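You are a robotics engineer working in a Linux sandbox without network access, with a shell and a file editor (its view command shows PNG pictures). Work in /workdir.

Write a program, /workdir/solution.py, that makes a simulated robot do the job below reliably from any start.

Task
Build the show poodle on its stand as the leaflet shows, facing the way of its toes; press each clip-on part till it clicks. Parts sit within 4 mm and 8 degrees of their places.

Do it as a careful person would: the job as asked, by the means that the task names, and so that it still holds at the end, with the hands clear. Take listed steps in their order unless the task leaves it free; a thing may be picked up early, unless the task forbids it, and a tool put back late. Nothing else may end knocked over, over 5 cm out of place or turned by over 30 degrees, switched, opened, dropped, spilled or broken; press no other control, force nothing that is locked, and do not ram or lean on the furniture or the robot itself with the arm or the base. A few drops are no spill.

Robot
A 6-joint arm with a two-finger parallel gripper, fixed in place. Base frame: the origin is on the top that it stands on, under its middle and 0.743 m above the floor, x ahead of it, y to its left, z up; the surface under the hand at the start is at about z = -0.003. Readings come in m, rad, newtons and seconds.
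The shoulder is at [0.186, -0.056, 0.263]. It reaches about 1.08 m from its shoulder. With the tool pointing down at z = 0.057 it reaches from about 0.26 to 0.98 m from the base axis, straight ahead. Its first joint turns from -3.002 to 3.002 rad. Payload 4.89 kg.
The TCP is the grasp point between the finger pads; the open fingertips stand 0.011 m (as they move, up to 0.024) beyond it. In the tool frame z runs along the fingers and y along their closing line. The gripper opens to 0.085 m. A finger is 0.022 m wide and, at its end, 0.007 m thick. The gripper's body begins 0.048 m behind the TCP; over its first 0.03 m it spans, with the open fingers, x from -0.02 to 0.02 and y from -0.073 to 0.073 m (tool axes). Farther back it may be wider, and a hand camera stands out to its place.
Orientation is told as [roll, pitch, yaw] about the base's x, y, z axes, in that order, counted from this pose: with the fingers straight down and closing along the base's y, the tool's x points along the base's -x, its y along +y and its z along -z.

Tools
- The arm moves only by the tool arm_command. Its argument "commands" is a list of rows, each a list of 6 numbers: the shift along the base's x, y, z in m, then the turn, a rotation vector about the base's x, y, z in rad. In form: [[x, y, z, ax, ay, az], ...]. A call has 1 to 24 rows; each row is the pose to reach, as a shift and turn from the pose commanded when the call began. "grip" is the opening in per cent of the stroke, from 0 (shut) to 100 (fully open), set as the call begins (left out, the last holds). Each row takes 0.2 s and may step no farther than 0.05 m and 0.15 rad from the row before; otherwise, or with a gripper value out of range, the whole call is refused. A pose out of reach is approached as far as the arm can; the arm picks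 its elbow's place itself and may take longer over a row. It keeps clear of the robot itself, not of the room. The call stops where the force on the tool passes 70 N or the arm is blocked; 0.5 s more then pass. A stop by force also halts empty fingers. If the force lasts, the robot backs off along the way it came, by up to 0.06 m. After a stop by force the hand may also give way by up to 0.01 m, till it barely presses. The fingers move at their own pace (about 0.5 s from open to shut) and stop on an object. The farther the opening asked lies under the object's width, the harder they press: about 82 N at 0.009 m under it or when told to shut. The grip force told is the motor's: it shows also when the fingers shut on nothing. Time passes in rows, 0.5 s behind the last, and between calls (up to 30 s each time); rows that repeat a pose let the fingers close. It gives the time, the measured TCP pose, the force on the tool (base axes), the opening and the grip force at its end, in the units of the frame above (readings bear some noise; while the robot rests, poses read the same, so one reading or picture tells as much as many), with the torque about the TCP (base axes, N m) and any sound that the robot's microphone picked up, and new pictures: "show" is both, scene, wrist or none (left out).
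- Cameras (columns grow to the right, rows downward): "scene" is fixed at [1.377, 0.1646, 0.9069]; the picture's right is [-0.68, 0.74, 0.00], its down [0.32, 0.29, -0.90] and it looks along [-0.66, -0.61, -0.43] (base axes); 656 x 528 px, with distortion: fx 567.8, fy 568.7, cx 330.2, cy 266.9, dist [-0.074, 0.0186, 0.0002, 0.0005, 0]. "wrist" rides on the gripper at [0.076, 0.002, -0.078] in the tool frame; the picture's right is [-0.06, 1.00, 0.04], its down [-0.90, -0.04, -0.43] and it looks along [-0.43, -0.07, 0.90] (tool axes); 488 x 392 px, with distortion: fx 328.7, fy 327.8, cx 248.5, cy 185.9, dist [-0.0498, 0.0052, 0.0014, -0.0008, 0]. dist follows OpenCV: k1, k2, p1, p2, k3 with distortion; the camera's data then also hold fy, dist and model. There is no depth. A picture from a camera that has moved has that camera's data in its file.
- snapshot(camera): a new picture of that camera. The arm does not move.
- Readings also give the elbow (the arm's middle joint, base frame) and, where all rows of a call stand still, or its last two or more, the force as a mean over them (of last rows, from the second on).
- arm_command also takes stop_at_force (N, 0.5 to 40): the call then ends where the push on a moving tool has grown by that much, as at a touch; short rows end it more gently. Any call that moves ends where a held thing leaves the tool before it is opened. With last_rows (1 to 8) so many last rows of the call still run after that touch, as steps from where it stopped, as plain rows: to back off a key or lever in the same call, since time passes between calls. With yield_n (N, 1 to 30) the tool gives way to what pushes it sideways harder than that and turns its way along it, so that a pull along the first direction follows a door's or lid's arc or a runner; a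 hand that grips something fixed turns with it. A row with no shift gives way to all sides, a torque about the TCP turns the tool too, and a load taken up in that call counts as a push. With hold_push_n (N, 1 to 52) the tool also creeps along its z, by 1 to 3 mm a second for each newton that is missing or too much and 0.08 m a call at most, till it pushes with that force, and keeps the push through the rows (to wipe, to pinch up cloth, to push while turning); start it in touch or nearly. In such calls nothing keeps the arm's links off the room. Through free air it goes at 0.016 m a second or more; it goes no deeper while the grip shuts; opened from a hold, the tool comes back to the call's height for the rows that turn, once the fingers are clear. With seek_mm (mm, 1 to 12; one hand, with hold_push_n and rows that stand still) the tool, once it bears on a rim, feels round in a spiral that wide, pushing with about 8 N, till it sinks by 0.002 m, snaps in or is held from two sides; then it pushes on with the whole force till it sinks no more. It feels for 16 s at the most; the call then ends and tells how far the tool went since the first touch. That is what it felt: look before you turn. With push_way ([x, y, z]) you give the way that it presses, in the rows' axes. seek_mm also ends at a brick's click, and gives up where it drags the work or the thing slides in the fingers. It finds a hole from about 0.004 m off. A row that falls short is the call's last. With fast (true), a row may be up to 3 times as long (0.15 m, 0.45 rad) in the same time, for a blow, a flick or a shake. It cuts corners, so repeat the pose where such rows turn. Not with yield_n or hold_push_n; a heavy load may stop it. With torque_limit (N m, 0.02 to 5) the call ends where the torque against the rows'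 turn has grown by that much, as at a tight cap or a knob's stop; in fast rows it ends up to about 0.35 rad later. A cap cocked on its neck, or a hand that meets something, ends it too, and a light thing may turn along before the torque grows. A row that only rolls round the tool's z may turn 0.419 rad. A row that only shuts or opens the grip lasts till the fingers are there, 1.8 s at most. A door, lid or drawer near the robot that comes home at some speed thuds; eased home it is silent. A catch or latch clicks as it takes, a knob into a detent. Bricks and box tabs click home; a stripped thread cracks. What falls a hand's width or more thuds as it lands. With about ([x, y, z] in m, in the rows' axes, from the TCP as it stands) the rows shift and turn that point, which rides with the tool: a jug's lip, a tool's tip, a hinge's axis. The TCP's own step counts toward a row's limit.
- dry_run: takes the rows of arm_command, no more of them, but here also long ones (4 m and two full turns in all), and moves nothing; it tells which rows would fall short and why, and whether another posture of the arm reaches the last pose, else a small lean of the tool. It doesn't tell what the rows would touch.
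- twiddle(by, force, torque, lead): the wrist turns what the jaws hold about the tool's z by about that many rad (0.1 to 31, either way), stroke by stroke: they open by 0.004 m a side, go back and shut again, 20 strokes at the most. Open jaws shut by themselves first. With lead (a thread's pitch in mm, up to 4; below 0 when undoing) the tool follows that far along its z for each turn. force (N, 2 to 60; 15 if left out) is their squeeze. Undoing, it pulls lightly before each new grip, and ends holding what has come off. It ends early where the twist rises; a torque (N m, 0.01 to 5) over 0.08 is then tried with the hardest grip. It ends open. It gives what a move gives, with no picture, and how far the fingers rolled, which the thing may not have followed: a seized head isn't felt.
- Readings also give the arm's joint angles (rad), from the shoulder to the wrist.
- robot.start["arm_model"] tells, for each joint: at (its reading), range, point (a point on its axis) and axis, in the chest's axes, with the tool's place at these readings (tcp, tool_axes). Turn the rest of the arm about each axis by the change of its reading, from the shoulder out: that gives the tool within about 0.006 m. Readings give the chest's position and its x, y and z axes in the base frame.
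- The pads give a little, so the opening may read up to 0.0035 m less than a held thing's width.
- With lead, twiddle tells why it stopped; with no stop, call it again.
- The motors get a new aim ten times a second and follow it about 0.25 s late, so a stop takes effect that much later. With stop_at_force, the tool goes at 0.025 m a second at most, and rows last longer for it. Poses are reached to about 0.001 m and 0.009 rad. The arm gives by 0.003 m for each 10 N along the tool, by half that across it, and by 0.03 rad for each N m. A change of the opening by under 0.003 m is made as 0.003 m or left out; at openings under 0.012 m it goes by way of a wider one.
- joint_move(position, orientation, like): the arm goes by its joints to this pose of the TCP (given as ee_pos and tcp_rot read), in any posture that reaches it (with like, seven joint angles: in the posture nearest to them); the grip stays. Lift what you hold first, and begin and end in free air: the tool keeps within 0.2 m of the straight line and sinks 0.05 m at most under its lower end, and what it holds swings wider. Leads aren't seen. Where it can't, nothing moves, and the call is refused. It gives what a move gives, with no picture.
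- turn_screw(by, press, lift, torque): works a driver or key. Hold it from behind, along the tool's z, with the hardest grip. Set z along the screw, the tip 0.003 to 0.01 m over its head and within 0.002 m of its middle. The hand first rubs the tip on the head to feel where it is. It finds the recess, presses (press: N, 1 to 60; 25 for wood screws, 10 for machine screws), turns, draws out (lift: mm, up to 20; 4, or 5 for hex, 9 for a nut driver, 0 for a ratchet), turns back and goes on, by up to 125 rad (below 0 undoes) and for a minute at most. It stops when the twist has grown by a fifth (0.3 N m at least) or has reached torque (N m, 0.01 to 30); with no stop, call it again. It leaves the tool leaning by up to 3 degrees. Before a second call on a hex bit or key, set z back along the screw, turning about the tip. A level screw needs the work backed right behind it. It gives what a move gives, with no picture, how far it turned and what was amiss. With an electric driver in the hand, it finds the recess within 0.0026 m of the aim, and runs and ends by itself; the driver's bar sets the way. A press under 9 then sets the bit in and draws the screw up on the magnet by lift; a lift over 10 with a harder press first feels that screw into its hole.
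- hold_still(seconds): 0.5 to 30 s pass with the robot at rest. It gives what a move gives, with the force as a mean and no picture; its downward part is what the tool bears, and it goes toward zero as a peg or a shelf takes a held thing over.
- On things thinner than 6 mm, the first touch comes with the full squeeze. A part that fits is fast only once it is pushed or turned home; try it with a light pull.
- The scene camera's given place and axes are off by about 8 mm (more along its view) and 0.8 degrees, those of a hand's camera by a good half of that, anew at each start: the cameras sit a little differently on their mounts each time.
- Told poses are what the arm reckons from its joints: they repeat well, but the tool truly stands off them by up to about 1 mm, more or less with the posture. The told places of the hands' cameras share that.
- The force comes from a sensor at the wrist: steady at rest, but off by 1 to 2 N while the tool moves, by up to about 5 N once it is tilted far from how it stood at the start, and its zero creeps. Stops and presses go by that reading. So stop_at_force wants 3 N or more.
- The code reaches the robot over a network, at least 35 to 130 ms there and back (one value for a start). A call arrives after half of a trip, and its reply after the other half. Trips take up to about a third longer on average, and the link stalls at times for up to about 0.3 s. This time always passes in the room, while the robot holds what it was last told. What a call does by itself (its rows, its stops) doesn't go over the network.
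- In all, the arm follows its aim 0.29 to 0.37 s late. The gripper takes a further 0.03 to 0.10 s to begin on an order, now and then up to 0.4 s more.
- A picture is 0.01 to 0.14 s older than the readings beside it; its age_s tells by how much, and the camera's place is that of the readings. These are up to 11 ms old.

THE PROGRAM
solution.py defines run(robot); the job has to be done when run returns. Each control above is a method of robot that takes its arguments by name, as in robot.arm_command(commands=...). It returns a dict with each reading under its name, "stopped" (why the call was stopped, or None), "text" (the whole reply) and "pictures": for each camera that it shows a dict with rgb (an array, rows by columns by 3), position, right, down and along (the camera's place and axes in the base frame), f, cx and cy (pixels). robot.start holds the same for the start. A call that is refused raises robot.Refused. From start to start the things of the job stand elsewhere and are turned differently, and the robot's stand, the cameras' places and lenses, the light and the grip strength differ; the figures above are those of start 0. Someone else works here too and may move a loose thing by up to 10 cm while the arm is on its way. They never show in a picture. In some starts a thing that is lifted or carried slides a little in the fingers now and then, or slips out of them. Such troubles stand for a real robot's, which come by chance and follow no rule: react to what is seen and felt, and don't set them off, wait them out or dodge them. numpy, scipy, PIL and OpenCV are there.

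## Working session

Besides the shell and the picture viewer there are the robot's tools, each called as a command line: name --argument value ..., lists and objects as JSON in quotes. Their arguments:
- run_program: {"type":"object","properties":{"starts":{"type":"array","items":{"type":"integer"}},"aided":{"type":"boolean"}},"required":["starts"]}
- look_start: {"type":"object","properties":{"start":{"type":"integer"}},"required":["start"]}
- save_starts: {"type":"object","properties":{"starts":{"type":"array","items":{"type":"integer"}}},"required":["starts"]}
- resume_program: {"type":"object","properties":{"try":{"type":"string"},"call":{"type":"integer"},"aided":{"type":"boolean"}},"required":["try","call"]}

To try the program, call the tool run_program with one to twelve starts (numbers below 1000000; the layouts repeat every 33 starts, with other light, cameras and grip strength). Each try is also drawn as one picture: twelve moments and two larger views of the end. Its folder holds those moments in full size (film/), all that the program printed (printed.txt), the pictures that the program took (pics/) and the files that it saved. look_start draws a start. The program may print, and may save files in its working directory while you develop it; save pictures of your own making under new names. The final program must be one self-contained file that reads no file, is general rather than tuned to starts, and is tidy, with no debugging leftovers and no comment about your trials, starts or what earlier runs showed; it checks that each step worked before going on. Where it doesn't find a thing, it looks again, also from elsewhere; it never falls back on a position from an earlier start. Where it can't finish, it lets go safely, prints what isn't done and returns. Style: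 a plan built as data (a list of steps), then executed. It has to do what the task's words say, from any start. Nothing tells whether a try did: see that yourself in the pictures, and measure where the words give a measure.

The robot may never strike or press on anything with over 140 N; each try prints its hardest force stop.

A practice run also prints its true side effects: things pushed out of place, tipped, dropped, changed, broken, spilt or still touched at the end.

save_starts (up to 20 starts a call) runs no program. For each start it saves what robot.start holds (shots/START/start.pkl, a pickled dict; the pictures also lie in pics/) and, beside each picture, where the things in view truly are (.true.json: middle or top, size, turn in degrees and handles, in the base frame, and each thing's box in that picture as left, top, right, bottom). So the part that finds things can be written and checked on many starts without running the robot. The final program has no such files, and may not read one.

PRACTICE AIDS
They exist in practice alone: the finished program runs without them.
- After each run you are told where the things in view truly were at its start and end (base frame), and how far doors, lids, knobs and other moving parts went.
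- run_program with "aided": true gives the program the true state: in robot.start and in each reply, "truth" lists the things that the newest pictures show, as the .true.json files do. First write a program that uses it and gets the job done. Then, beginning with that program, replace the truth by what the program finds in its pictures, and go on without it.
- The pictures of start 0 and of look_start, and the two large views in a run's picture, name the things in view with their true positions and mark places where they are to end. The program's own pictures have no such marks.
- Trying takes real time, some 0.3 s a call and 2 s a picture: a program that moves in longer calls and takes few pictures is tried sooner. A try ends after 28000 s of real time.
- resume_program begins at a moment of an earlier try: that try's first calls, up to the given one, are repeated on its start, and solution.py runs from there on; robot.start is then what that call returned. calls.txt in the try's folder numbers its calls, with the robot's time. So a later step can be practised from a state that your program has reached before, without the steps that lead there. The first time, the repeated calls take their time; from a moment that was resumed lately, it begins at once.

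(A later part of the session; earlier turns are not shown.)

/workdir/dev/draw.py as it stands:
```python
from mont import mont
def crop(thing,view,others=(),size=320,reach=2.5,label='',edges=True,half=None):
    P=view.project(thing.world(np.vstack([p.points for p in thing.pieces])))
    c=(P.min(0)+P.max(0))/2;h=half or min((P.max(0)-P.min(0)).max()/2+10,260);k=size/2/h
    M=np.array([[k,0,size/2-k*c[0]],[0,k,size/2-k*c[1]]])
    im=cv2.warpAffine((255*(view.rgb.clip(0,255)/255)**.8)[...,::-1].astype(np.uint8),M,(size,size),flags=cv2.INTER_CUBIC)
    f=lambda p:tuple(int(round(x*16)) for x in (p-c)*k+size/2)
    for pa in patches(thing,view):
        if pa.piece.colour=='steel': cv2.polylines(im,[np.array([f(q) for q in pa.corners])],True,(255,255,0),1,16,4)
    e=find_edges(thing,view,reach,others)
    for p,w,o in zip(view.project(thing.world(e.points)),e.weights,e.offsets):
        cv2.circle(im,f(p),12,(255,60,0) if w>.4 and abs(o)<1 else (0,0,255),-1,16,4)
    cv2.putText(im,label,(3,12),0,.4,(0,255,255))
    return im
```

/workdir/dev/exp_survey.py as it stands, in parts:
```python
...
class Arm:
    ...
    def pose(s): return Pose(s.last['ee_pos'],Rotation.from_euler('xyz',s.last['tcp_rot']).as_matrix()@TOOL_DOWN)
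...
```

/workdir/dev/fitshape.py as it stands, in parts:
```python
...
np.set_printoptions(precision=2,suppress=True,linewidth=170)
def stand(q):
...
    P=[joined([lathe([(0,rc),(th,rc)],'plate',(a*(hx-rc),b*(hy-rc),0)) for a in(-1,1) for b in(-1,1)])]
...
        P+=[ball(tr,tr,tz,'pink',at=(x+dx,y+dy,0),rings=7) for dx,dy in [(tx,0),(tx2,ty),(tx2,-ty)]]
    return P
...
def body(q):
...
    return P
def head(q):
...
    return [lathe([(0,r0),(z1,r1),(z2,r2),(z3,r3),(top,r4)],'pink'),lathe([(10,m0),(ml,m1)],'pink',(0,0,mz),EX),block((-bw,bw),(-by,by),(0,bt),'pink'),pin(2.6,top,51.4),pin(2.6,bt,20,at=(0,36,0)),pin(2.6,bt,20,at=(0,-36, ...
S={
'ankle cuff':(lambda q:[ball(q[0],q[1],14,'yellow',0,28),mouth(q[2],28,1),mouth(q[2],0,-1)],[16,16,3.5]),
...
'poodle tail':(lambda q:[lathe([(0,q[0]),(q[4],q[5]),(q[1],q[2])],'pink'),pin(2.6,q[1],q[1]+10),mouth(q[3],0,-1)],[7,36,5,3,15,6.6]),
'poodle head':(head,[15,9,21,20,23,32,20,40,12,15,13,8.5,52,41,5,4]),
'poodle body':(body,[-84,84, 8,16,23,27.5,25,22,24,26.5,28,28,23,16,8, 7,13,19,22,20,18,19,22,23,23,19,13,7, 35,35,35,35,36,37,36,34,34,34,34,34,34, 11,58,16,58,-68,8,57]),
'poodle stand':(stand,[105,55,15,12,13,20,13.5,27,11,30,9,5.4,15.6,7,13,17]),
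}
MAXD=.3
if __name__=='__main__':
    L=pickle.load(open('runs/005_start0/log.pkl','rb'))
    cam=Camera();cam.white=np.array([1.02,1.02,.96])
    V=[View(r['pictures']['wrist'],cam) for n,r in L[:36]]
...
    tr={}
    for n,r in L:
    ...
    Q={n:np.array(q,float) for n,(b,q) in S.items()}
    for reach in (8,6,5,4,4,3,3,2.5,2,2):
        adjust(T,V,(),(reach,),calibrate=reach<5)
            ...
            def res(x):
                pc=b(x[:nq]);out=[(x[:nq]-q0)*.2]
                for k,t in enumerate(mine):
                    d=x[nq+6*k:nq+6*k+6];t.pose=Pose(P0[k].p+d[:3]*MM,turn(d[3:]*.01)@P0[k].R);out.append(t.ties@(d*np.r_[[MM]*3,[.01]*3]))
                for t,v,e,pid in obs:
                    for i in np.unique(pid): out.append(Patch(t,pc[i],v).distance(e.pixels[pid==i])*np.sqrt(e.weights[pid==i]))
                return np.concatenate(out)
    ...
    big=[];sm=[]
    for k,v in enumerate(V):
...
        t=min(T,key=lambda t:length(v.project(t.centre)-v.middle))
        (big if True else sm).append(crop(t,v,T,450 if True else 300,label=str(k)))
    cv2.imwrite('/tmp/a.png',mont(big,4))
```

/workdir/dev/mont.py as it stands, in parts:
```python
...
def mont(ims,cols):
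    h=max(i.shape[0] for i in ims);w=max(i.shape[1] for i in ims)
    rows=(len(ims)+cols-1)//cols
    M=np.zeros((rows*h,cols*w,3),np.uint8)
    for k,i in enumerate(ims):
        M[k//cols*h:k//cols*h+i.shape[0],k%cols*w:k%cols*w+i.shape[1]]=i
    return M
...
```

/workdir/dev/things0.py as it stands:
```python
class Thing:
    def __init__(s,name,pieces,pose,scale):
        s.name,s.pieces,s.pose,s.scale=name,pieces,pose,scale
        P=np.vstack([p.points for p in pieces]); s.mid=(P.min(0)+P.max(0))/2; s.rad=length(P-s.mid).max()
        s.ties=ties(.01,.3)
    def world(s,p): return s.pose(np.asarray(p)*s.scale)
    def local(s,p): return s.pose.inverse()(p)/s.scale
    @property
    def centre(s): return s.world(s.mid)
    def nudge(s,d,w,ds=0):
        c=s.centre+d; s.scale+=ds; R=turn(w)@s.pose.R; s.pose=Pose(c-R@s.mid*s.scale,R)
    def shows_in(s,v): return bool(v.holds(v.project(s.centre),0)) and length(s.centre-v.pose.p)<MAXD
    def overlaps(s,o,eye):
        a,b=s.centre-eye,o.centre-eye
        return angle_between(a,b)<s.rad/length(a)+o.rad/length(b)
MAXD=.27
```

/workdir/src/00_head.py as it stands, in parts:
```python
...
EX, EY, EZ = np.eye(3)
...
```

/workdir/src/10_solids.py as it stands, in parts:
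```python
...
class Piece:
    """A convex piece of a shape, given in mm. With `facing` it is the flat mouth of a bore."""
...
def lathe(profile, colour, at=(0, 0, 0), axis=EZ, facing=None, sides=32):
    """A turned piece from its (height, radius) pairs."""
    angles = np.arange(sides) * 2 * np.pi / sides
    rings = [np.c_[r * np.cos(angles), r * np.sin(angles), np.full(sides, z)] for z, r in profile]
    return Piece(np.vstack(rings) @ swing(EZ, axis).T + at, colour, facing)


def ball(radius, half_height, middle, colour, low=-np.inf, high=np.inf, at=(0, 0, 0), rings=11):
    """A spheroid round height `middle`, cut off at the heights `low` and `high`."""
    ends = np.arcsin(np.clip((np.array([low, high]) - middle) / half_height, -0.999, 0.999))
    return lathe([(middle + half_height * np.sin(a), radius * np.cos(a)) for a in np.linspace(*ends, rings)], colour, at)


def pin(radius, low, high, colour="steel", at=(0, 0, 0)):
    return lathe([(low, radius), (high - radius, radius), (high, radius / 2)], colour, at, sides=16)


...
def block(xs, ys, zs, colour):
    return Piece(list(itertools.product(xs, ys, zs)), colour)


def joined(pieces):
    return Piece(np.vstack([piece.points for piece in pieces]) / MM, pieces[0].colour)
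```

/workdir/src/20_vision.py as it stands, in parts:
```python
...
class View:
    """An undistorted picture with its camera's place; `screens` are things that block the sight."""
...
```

run_program --starts '[2,4,7,9,25,28]' --aided true

```text
start 2: the program ran to its end; ended at 63 s after 35 calls; force stops 0; side effects: none; picture: runs/007_start2/film.png
truly, at the start (base frame, m): poodle stand middle [0.591, -0.36, 0.034], turned -40.0 degrees; ankle cuff middle [0.671, -0.555, 0.015], turned -168.0 degrees; ankle cuff middle [0.691, -0.601, 0.015], turned -48.0 degrees; ankle cuff middle [0.64, -0.598, 0.015], turned 175.0 degrees; ankle cuff middle [0.723, -0.472, 0.015], turned 95.0 degrees; poodle body middle [0.834, -0.649, 0.057], turned -4.0 degrees; poodle neck middle [0.421, -0.149, 0.022], turned 54.0 degrees; mane ring middle [0.515, 0.016, 0.011], turned 0.0 degrees; model collar middle [0.616, -0.026, 0.006], turned -66.0 degrees; foreleg middle [0.56, -0.581, 0.01], turned 86.0 degrees; foreleg middle [0.495, -0.652, 0.002], turned 48.0 degrees; hind leg middle [0.542, -0.731, 0.011], turned -171.0 degrees; hind leg middle [0.559, -0.636, 0.014], turned 28.0 degrees; poodle head middle [0.504, -0.12, 0.027], turned -157.0 degrees; poodle ear middle [0.266, -0.141, 0.004], turned 155.0 degrees; poodle ear middle [0.455, -0.049, 0.02], turned -17.0 degrees
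truly, at the end (base frame, m): poodle stand middle [0.591, -0.36, 0.034], turned -40.0 degrees; ankle cuff middle [0.671, -0.555, 0.015], turned -168.0 degrees; ankle cuff middle [0.691, -0.601, 0.015], turned -48.0 degrees; ankle cuff middle [0.64, -0.598, 0.015], turned 175.0 degrees; ankle cuff middle [0.723, -0.472, 0.015], turned 95.0 degrees; poodle body middle [0.834, -0.649, 0.057], turned -4.0 degrees; poodle neck middle [0.421, -0.149, 0.022], turned 54.0 degrees; mane ring middle [0.515, 0.016, 0.011], turned 0.0 degrees; model collar middle [0.616, -0.026, 0.006], turned -66.0 degrees; foreleg middle [0.56, -0.581, 0.01], turned 86.0 degrees; foreleg middle [0.495, -0.652, 0.002], turned 48.0 degrees; hind leg middle [0.542, -0.731, 0.011], turned -171.0 degrees; hind leg middle [0.559, -0.636, 0.014], turned 28.0 degrees; poodle head middle [0.504, -0.12, 0.027], turned -157.0 degrees; poodle ear middle [0.266, -0.141, 0.004], turned 155.0 degrees; poodle ear middle [0.455, -0.049, 0.02], turned -17.0 degrees
[-0.38088824 -0.19565844  2.03918801  1.84352957  1.57079633 -0.38288824] [-0.38, -0.195, 0.0, 2.039, 1.845, 1.571, -0.382]
-0.17 0.17 0.0
0 0 0.0
0.1 0.17 0.0
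0.1 -0.17 0.0
-0.17 0.22 0.0
0.1 0.17 0.49999999999999994
0 0 0.35
-0.1 -0.2 0.19999999999999998

start 4: the program ran to its end; ended at 65 s after 36 calls; force stops 0; side effects: none; picture: runs/007_start4/film.png
truly, at the start (base frame, m): poodle stand middle [0.498, -0.367, 0.036], turned 94.0 degrees; ankle cuff middle [0.705, -0.742, 0.012], turned 118.0 degrees; ankle cuff middle [0.607, -0.548, 0.017], turned 5.0 degrees; ankle cuff middle [0.581, -0.596, 0.017], turned -86.0 degrees; ankle cuff middle [0.473, -0.11, 0.017], turned -63.0 degrees; poodle body middle [0.737, -0.635, 0.058], turned 10.0 degrees; poodle neck middle [0.398, -0.109, 0.024], turned -110.0 degrees; mane ring middle [0.408, -0.027, 0.014], turned 152.0 degrees; model collar middle [0.537, -0.011, 0.009], turned -40.0 degrees; foreleg middle [0.559, -0.667, 0.013], turned 121.0 degrees; foreleg middle [0.372, -0.657, 0.005], turned 116.0 degrees; hind leg middle [0.362, -0.748, 0.009], turned -52.0 degrees; hind leg middle [0.534, -0.73, 0.017], turned 8.0 degrees; poodle head middle [0.561, -0.101, 0.029], turned -31.0 degrees; poodle ear middle [0.339, -0.06, 0.007], turned -98.0 degrees; poodle ear middle [0.471, -0.21, 0.015], turned 17.0 degrees
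truly, at the end (base frame, m): poodle stand middle [0.498, -0.367, 0.036], turned 94.0 degrees; ankle cuff middle [0.705, -0.742, 0.012], turned 118.0 degrees; ankle cuff middle [0.607, -0.548, 0.017], turned 5.0 degrees; ankle cuff middle [0.581, -0.596, 0.017], turned -86.0 degrees; ankle cuff middle [0.473, -0.11, 0.017], turned -63.0 degrees; poodle body middle [0.737, -0.635, 0.058], turned 10.0 degrees; poodle neck middle [0.398, -0.109, 0.024], turned -110.0 degrees; mane ring middle [0.408, -0.027, 0.014], turned 152.0 degrees; model collar middle [0.537, -0.011, 0.009], turned -40.0 degrees; foreleg middle [0.559, -0.667, 0.013], turned 121.0 degrees; foreleg middle [0.372, -0.657, 0.005], turned 116.0 degrees; hind leg middle [0.362, -0.748, 0.009], turned -52.0 degrees; hind leg middle [0.534, -0.73, 0.017], turned 8.0 degrees; poodle head middle [0.561, -0.101, 0.029], turned -31.0 degrees; poodle ear middle [0.339, -0.06, 0.007], turned -98.0 degrees; poodle ear middle [0.471, -0.21, 0.015], turned 17.0 degrees
[-0.6399202   0.28099181  1.77647252  2.05746432  1.57079633 -0.6399202 ] [-0.639, 0.281, 0.0, 1.777, 2.058, 1.571, -0.639]
-0.17 0.17 0.0
0 0 0.0
0.1 0.17 0.0
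0.1 -0.17 0.0
-0.17 0.22 0.0
0.1 0.17 0.44999999999999996
0 0 0.19999999999999998
-0.1 -0.2 0.0

start 7: the program ran to its end; ended at 64 s after 38 calls; force stops 0; side effects: none; picture: runs/007_start7/film.png
truly, at the start (base frame, m): poodle stand middle [0.5, -0.442, 0.036], turned -154.0 degrees; ankle cuff middle [0.512, -0.843, 0.017], turned 150.0 degrees; ankle cuff middle [0.358, -0.206, 0.017], turned -57.0 degrees; ankle cuff middle [0.526, -0.654, 0.017], turned 38.0 degrees; poodle body middle [0.634, -0.7, 0.062], turned -68.0 degrees; poodle neck middle [0.637, -0.13, 0.016], turned 179.0 degrees; mane ring middle [0.557, -0.128, 0.014], turned -60.0 degrees; model collar middle [0.602, -0.238, 0.008], turned -132.0 degrees; foreleg middle [0.456, -0.7, 0.013], turned -57.0 degrees; foreleg middle [0.43, -0.736, 0.013], turned -56.0 degrees; hind leg middle [0.354, -0.787, 0.009], turned 171.0 degrees; hind leg middle [0.303, -0.874, 0.009], turned 133.0 degrees; poodle head middle [0.502, -0.29, 0.029], turned -147.0 degrees; poodle ear middle [0.23, -0.193, 0.006], turned -125.0 degrees; poodle ear middle [0.378, -0.285, 0.022], turned 170.0 degrees; topknot middle [0.442, -0.108, 0.017], turned 147.0 degrees
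truly, at the end (base frame, m): poodle stand middle [0.5, -0.442, 0.036], turned -154.0 degrees; ankle cuff middle [0.512, -0.843, 0.017], turned 150.0 degrees; ankle cuff middle [0.358, -0.206, 0.017], turned -57.0 degrees; ankle cuff middle [0.527, -0.719, 0.017], turned -21.0 degrees; ankle cuff middle [0.526, -0.654, 0.017], turned 38.0 degrees; poodle body middle [0.634, -0.7, 0.062], turned -68.0 degrees; poodle neck middle [0.637, -0.13, 0.016], turned 179.0 degrees; mane ring middle [0.557, -0.128, 0.014], turned -60.0 degrees; model collar middle [0.602, -0.238, 0.008], turned -132.0 degrees; foreleg middle [0.456, -0.7, 0.013], turned -57.0 degrees; foreleg middle [0.43, -0.736, 0.013], turned -56.0 degrees; hind leg middle [0.354, -0.787, 0.009], turned 171.0 degrees; hind leg middle [0.303, -0.874, 0.009], turned 133.0 degrees; poodle head middle [0.502, -0.29, 0.029], turned -147.0 degrees; poodle ear middle [0.23, -0.193, 0.006], turned -125.0 degrees; poodle ear middle [0.378, -0.285, 0.022], turned 170.0 degrees
[-0.82527771 -0.05555905  1.88864908  1.83309003  1.57079633 -0.82527771] [-0.826, -0.056, 0.0, 1.888, 1.834, 1.573, -0.826]
-0.17 0.17 0.0
0 0 0.0
0.1 0.17 0.0
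0.1 -0.17 0.0
-0.17 0.22 0.0
0.1 0.17 0.49999999999999994
0 0 0.35
-0.1 -0.2 0.24999999999999997

start 9: the program ran to its end; ended at 60 s after 35 calls; force stops 0; side effects: none; picture: runs/007_start9/film.png
truly, at the start (base frame, m): poodle stand middle [0.557, -0.297, 0.037], turned 106.0 degrees; ankle cuff middle [0.648, -0.622, 0.019], turned 166.0 degrees; ankle cuff middle [0.504, 0.004, 0.019], turned -169.0 degrees; ankle cuff middle [0.703, -0.447, 0.019], turned 8.0 degrees; ankle cuff middle [0.595, -0.458, 0.019], turned 120.0 degrees; poodle body middle [0.758, -0.628, 0.059], turned 130.0 degrees; poodle neck middle [0.54, -0.117, 0.026], turned -77.0 degrees; mane ring middle [0.404, 0.064, 0.016], turned 131.0 degrees; model collar middle [0.694, -0.063, 0.002], turned -108.0 degrees; foreleg middle [0.494, -0.663, 0.006], turned -32.0 degrees; foreleg middle [0.534, -0.494, 0.016], turned -34.0 degrees; hind leg middle [0.584, -0.638, 0.018], turned 20.0 degrees; hind leg middle [0.51, -0.551, 0.015], turned 164.0 degrees; poodle head middle [0.596, -0.019, 0.03], turned -24.0 degrees; poodle ear middle [0.642, -0.089, 0.024], turned 49.0 degrees; poodle ear middle [0.48, -0.064, 0.016], turned -55.0 degrees
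truly, at the end (base frame, m): poodle stand middle [0.557, -0.297, 0.037], turned 106.0 degrees; ankle cuff middle [0.648, -0.622, 0.019], turned 166.0 degrees; ankle cuff middle [0.504, 0.004, 0.019], turned -169.0 degrees; ankle cuff middle [0.703, -0.447, 0.019], turned 8.0 degrees; ankle cuff middle [0.595, -0.458, 0.019], turned 120.0 degrees; poodle body middle [0.758, -0.628, 0.059], turned 130.0 degrees; poodle neck middle [0.54, -0.117, 0.026], turned -77.0 degrees; mane ring middle [0.404, 0.064, 0.016], turned 131.0 degrees; model collar middle [0.694, -0.063, 0.002], turned -108.0 degrees; foreleg middle [0.494, -0.663, 0.006], turned -32.0 degrees; foreleg middle [0.534, -0.494, 0.016], turned -34.0 degrees; hind leg middle [0.584, -0.638, 0.018], turned 20.0 degrees; hind leg middle [0.51, -0.551, 0.015], turned 164.0 degrees; poodle head middle [0.596, -0.019, 0.03], turned -24.0 degrees; poodle ear middle [0.642, -0.089, 0.024], turned 49.0 degrees; poodle ear middle [0.48, -0.064, 0.016], turned -55.0 degrees
[-1.53459654  0.23595694  1.80110119  2.03705814  1.57079633 -1.53459654] [-1.534, 0.236, 0.0, 1.801, 2.037, 1.571, -1.534]
-0.17 0.17 0.0
0 0 0.0
0.1 0.17 0.0
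0.1 -0.17 0.0
-0.17 0.22 0.0
0.1 0.17 0.44999999999999996
0 0 0.24999999999999997
-0.1 -0.2 0.049999999999999996

start 25: the program ran to its end; ended at 56 s after 35 calls; force stops 0; side effects: none; picture: runs/007_start25/film.png
truly, at the start (base frame, m): poodle stand middle [0.506, -0.432, 0.038], turned 101.0 degrees; ankle cuff middle [0.71, -0.717, 0.019], turned 122.0 degrees; ankle cuff middle [0.528, -0.779, 0.019], turned -178.0 degrees; ankle cuff middle [0.531, -0.045, 0.019], turned 51.0 degrees; ankle cuff middle [0.67, -0.6, 0.019], turned -164.0 degrees; poodle body middle [0.641, -0.821, 0.061], turned -83.0 degrees; poodle neck middle [0.616, -0.059, 0.018], turned 176.0 degrees; mane ring middle [0.368, -0.068, 0.016], turned -164.0 degrees; model collar middle [0.423, -0.182, 0.01], turned -94.0 degrees; foreleg middle [0.463, -0.728, 0.017], turned 63.0 degrees; foreleg middle [0.482, -0.592, 0.016], turned -58.0 degrees; hind leg middle [0.409, -0.714, 0.01], turned 158.0 degrees; hind leg middle [0.416, -0.851, 0.01], turned 178.0 degrees; poodle head middle [0.549, -0.185, 0.031], turned -48.0 degrees; poodle ear middle [0.273, -0.211, 0.008], turned -70.0 degrees; poodle ear middle [0.514, -0.237, 0.024], turned 66.0 degrees
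truly, at the end (base frame, m): poodle stand middle [0.506, -0.432, 0.038], turned 101.0 degrees; ankle cuff middle [0.71, -0.717, 0.019], turned 122.0 degrees; ankle cuff middle [0.528, -0.779, 0.019], turned -178.0 degrees; ankle cuff middle [0.531, -0.045, 0.019], turned 51.0 degrees; ankle cuff middle [0.67, -0.6, 0.019], turned -164.0 degrees; poodle body middle [0.641, -0.821, 0.061], turned -83.0 degrees; poodle neck middle [0.616, -0.059, 0.018], turned 176.0 degrees; mane ring middle [0.368, -0.068, 0.016], turned -164.0 degrees; model collar middle [0.423, -0.182, 0.01], turned -94.0 degrees; foreleg middle [0.463, -0.728, 0.017], turned 63.0 degrees; foreleg middle [0.482, -0.592, 0.016], turned -58.0 degrees; hind leg middle [0.409, -0.714, 0.01], turned 158.0 degrees; hind leg middle [0.416, -0.851, 0.01], turned 178.0 degrees; poodle head middle [0.549, -0.185, 0.031], turned -48.0 degrees; poodle ear middle [0.273, -0.211, 0.008], turned -70.0 degrees; poodle ear middle [0.514, -0.237, 0.024], turned 66.0 degrees
[-0.7546632  -0.06752473  2.15818714  2.09066241  1.57079633 -0.7546632 ] [-0.754, -0.066, 0.0, 2.157, 2.091, 1.571, -0.754]
-0.17 0.17 0.0
0 0 0.0
0.1 0.17 0.0
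0.1 -0.17 0.0
-0.17 0.22 0.09999999999999999
0.1 0.17 0.5499999999999999
0 0 0.39999999999999997
-0.1 -0.2 0.3

start 28: the program ran to its end; ended at 60 s after 35 calls; force stops 0; side effects: none; picture: runs/007_start28/film.png
truly, at the start (base frame, m): poodle stand middle [0.474, -0.352, 0.04], turned 105.0 degrees; ankle cuff middle [0.695, -0.656, 0.021], turned -30.0 degrees; ankle cuff middle [0.566, -0.605, 0.021], turned -41.0 degrees; ankle cuff middle [0.518, -0.593, 0.021], turned -140.0 degrees; ankle cuff middle [0.49, -0.513, 0.021], turned 91.0 degrees; poodle body middle [0.658, -0.51, 0.062], turned 25.0 degrees; poodle neck middle [0.627, -0.166, 0.029], turned 174.0 degrees; mane ring middle [0.569, 0.029, 0.018], turned 142.0 degrees; model collar middle [0.492, 0.019, 0.013], turned 66.0 degrees; foreleg middle [0.485, -0.641, 0.017], turned -86.0 degrees; foreleg middle [0.522, -0.721, 0.018], turned -39.0 degrees; hind leg middle [0.372, -0.753, 0.013], turned -108.0 degrees; hind leg middle [0.465, -0.57, 0.021], turned 128.0 degrees; poodle head middle [0.466, -0.132, 0.033], turned 74.0 degrees; poodle ear middle [0.241, -0.057, 0.011], turned 42.0 degrees; poodle ear middle [0.446, -0.031, 0.019], turned -110.0 degrees
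truly, at the end (base frame, m): poodle stand middle [0.474, -0.352, 0.04], turned 105.0 degrees; ankle cuff middle [0.695, -0.656, 0.021], turned -30.0 degrees; ankle cuff middle [0.566, -0.605, 0.021], turned -41.0 degrees; ankle cuff middle [0.518, -0.593, 0.021], turned -140.0 degrees; ankle cuff middle [0.49, -0.513, 0.021], turned 91.0 degrees; poodle body middle [0.658, -0.51, 0.062], turned 25.0 degrees; poodle neck middle [0.627, -0.166, 0.029], turned 174.0 degrees; mane ring middle [0.569, 0.029, 0.018], turned 142.0 degrees; model collar middle [0.492, 0.019, 0.013], turned 66.0 degrees; foreleg middle [0.485, -0.641, 0.017], turned -86.0 degrees; foreleg middle [0.522, -0.721, 0.018], turned -39.0 degrees; hind leg middle [0.372, -0.753, 0.013], turned -108.0 degrees; hind leg middle [0.465, -0.57, 0.021], turned 128.0 degrees; poodle head middle [0.466, -0.132, 0.033], turned 74.0 degrees; poodle ear middle [0.241, -0.057, 0.011], turned 42.0 degrees; poodle ear middle [0.446, -0.031, 0.019], turned -110.0 degrees
[-0.70922808 -0.17777648  2.01731835  1.84236209  1.57101156 -0.70922638] [-0.709, -0.178, 0.0, 2.018, 1.841, 1.571, -0.709]
-0.17 0.17 0.0
0 0 0.0
0.1 0.17 0.0
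0.1 -0.17 0.0
-0.17 0.22 0.0
0.1 0.17 0.44999999999999996
0 0 0.24999999999999997
-0.1 -0.2 0.0
```

```bash
cd /workdir; python3 - <<'E'
s=open('dev/fitshape.py').read()
a=s.index('def stand');b=s.index('S={')
s=s[:a]+'''def stand(q):
    hx,hy,rc,th,r0,z1,r1,z2,r2,pt,r3,tr,tx,ty,tx2,tz=q
    P=[joined([lathe([(0,rc),(th,rc)],'plate',(a*(hx-rc),b*(hy-rc),0)) for a in(-1,1) for b in(-1,1)])]
    for x,y in [(55,18),(55,-18),(-55,18),(-55,-18)]:
        P+=[lathe([(th,r0),(z1,r1),(z2,r2),(pt,r3)],'pink',(x,y,0)),pin(3,pt,80.5,at=(x,y,0))]
        P+=[ball(tr,tr,tz,'pink',at=(x+dx,y+dy,0),rings=7) for dx,dy in [(tx,0),(tx2,ty),(tx2,-ty)]]
    return P
def loft(st):
    a=np.arange(32)*np.pi/16
    return Piece(np.vstack([np.c_[np.full(32,x),w*np.cos(a),z+h*np.sin(a)] for x,w,h,z in st]),'pink')
def body(q):
    xs=[q[0],-80,-72,-58,-40,-20,0,20,40,58,72,80,q[1]];st=list(zip(xs,q[2:15],q[15:28],q[28:41]));lr,nx,nr,nz,tx,tr,tz=q[41:]
    P=[loft(st[i:i+2]) for i in range(12)]
    P+=[lathe([(0,lr),(30,lr)],'pink',(x,s*18,0)) for x in(55,-55) for s in(-1,1)]
    P+=[lathe([(45,nr),(nz,nr)],'pink',(nx,0,0)),pin(4,nz,115,at=(58,0,0)),lathe([(45,tr),(tz,tr)],'pink',(tx,0,0)),pin(2.6,tz,tz+13,at=(-68,0,0))]
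    return P
def head(q):
    r0,z1,r1,z2,r2,z3,r3,top,r4,mz,m0,m1,ml,by,bw,bt=q
    return [lathe([(0,r0),(z1,r1),(z2,r2),(z3,r3),(top,r4)],'pink'),lathe([(10,m0),(ml,m1)],'pink',(0,0,mz),EX),block((-bw,bw),(-by,by),(0,bt),'pink'),pin(2.6,top,51.4),pin(2.6,bt,20,at=(0,36,0)),pin(2.6,bt,20,at=(0,-36,0)),ball(4,4,mz+3,'steel',at=(ml+1,0,0))]
'''+s[b:]
s=s.replace("[21,22,20,41,17,12,7.5,53,41,5,3,35,0]","[15,9,21,20,23,32,20,40,12,15,13,8.5,52,41,5,4]")
s=s.replace("[-84,84,8,14,21,24,23,21.5,22,24,26,26,21,14,8,35,55,-55,18,10,58,16,62,-68,8,58]","[-84,84, 8,16,23,27.5,25,22,24,26.5,28,28,23,16,8, 7,13,19,22,20,18,19,22,23,23,19,13,7, 35,35,35,35,36,37,36,34,34,34,34,34,34, 11,58,16,58,-68,8,57]")
s=s.replace("[105,55,14,10,55,-55,18,18,13,13,15,25,4.5,13,8,10,14,80.5]","[105,55,15,12,13,20,13.5,27,11,30,9,5.4,15.6,7,13,17]")
s=s.replace("    tr={}","    V+=[View(l[1],cam) for l in pickle.load(open('runs/006_start0/log.pkl','rb')) if l[0] in('stand','poodle head','poodle body')]\n    tr={}")
s=s.replace("                    if n=='poodle stand': out.append([(t.pose.p[2]+.0028)*3000])\n","").replace("(x[:nq]-q0)*.25","(x[:nq]-q0)*.2")
s=s.replace("    for k,v in enumerate(V):\n","    for k,v in enumerate(V):\n        if k<38: continue\n").replace("t.name in('poodle stand','poodle body')","True").replace("600 if","450 if").replace("mont(big,3));cv2.imwrite('/tmp/b.png',mont(sm,6))","mont(big,4))")
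s=s.replace("if __name__","MAXD=.3\nif __name__").replace("for reach in (8,6,4,3,2.5,2,2)","for reach in (8,6,5,4,4,3,3,2.5,2,2)")
open('dev/fitshape.py','w').write(s)
E
OMP_NUM_THREADS=1 python3 dev/fitshape.py | tail -32
```

```text
3 [-1.07 -0.2  -1.24] [ 0.    0.47 -0.2 ]
2.5 [-1.07 -0.21 -1.24] [-0.    0.47 -0.2 ]
2 [-1.07 -0.22 -1.24] [-0.01  0.47 -0.2 ]
2 [-1.07 -0.22 -1.24] [-0.01  0.47 -0.2 ]
ankle cuff [16.93 18.34  3.31]
poodle neck [11.06 10.91  4.34]
mane ring [29.17 16.73 11.52]
model collar [16.57 11.04 11.49]
topknot [21.43 16.13]
poodle ear [12.1  21.91 38.28]
foreleg [ 8.52 26.46  8.65 58.26 11.04 62.08 10.61  3.71 74.39  4.32]
hind leg [ 8.74 27.17  8.57 54.26 16.62 62.23 13.9   3.68 74.54  2.73 43.56 15.27]
poodle tail [ 7.06 35.94  5.11  4.18 19.67  6.62]
poodle head [14.85  8.05 21.05 19.27 22.96 31.26 20.21 39.12 13.24 14.79 13.37  8.55 52.17 40.87  5.    1.95]
poodle body [-82.91  85.35   7.31  15.07  24.21  27.57  26.03  22.48  24.18  27.05  28.62  28.51  24.3   17.58  10.1    5.15  12.61  19.19  28.55  20.97  18.37  21.4   24.61  24.96
  25.94  21.93  16.64   6.84  39.37  37.05  35.57  32.52  36.44  38.11  35.71  33.49  33.81  34.91  35.72  35.65  36.14  10.8   57.99  16.02  56.4  -67.52   8.74  56.63]
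poodle stand [104.62  54.68  15.11  11.65  11.95  16.36  13.78  26.85   9.83  29.29   8.97   5.35  15.6    6.98  12.81  16.05]
poodle stand [-0.15 -0.33  2.75] z0 0.2 tilt 0.0 0 agree 0.90
ankle cuff [ 0.61 -1.41 -0.17] z0 -3.2 tilt 0.0 0 agree 1.00
ankle cuff [-0.19 -0.42 -0.05] z0 4.9 tilt 0.0 0 agree 0.97
ankle cuff [ 0.29  0.24 -0.01] z0 4.9 tilt 0.0 0 agree 0.98
ankle cuff [ 0.22 -0.06 -0.01] z0 4.9 tilt 0.0 0 agree 0.99
poodle body [-1.21 -0.39  0.78] z0 2.3 tilt 4.1 4 agree 0.88
poodle neck [-0.14 -0.53  0.34] z0 4.8 tilt 0.0 0 agree 0.92
mane ring [0.39 0.14 0.26] z0 5.0 tilt 0.0 0 agree 0.95
model collar [ 0.19 -0.06 -0.01] z0 4.9 tilt 0.0 0 agree 0.98
foreleg [ 0.56 -0.72 -0.1 ] z0 17.2 tilt 92.1 92 agree 0.95
hind leg [-0.19 -0.21 -0.24] z0 12.7 tilt 81.5 82 agree 0.96
poodle head [ 1.31 -0.58  0.63] z0 5.6 tilt 0.0 0 agree 0.94
poodle ear [-0.35 -0.32  0.33] z0 18.2 tilt 99.2 99 agree 0.98
topknot [ 0.21 -0.28  0.24] z0 5.2 tilt 0.0 0 agree 0.95
poodle tail [ 0.65  0.06 -0.16] z0 11.4 tilt 91.5 90 agree 0.94
```

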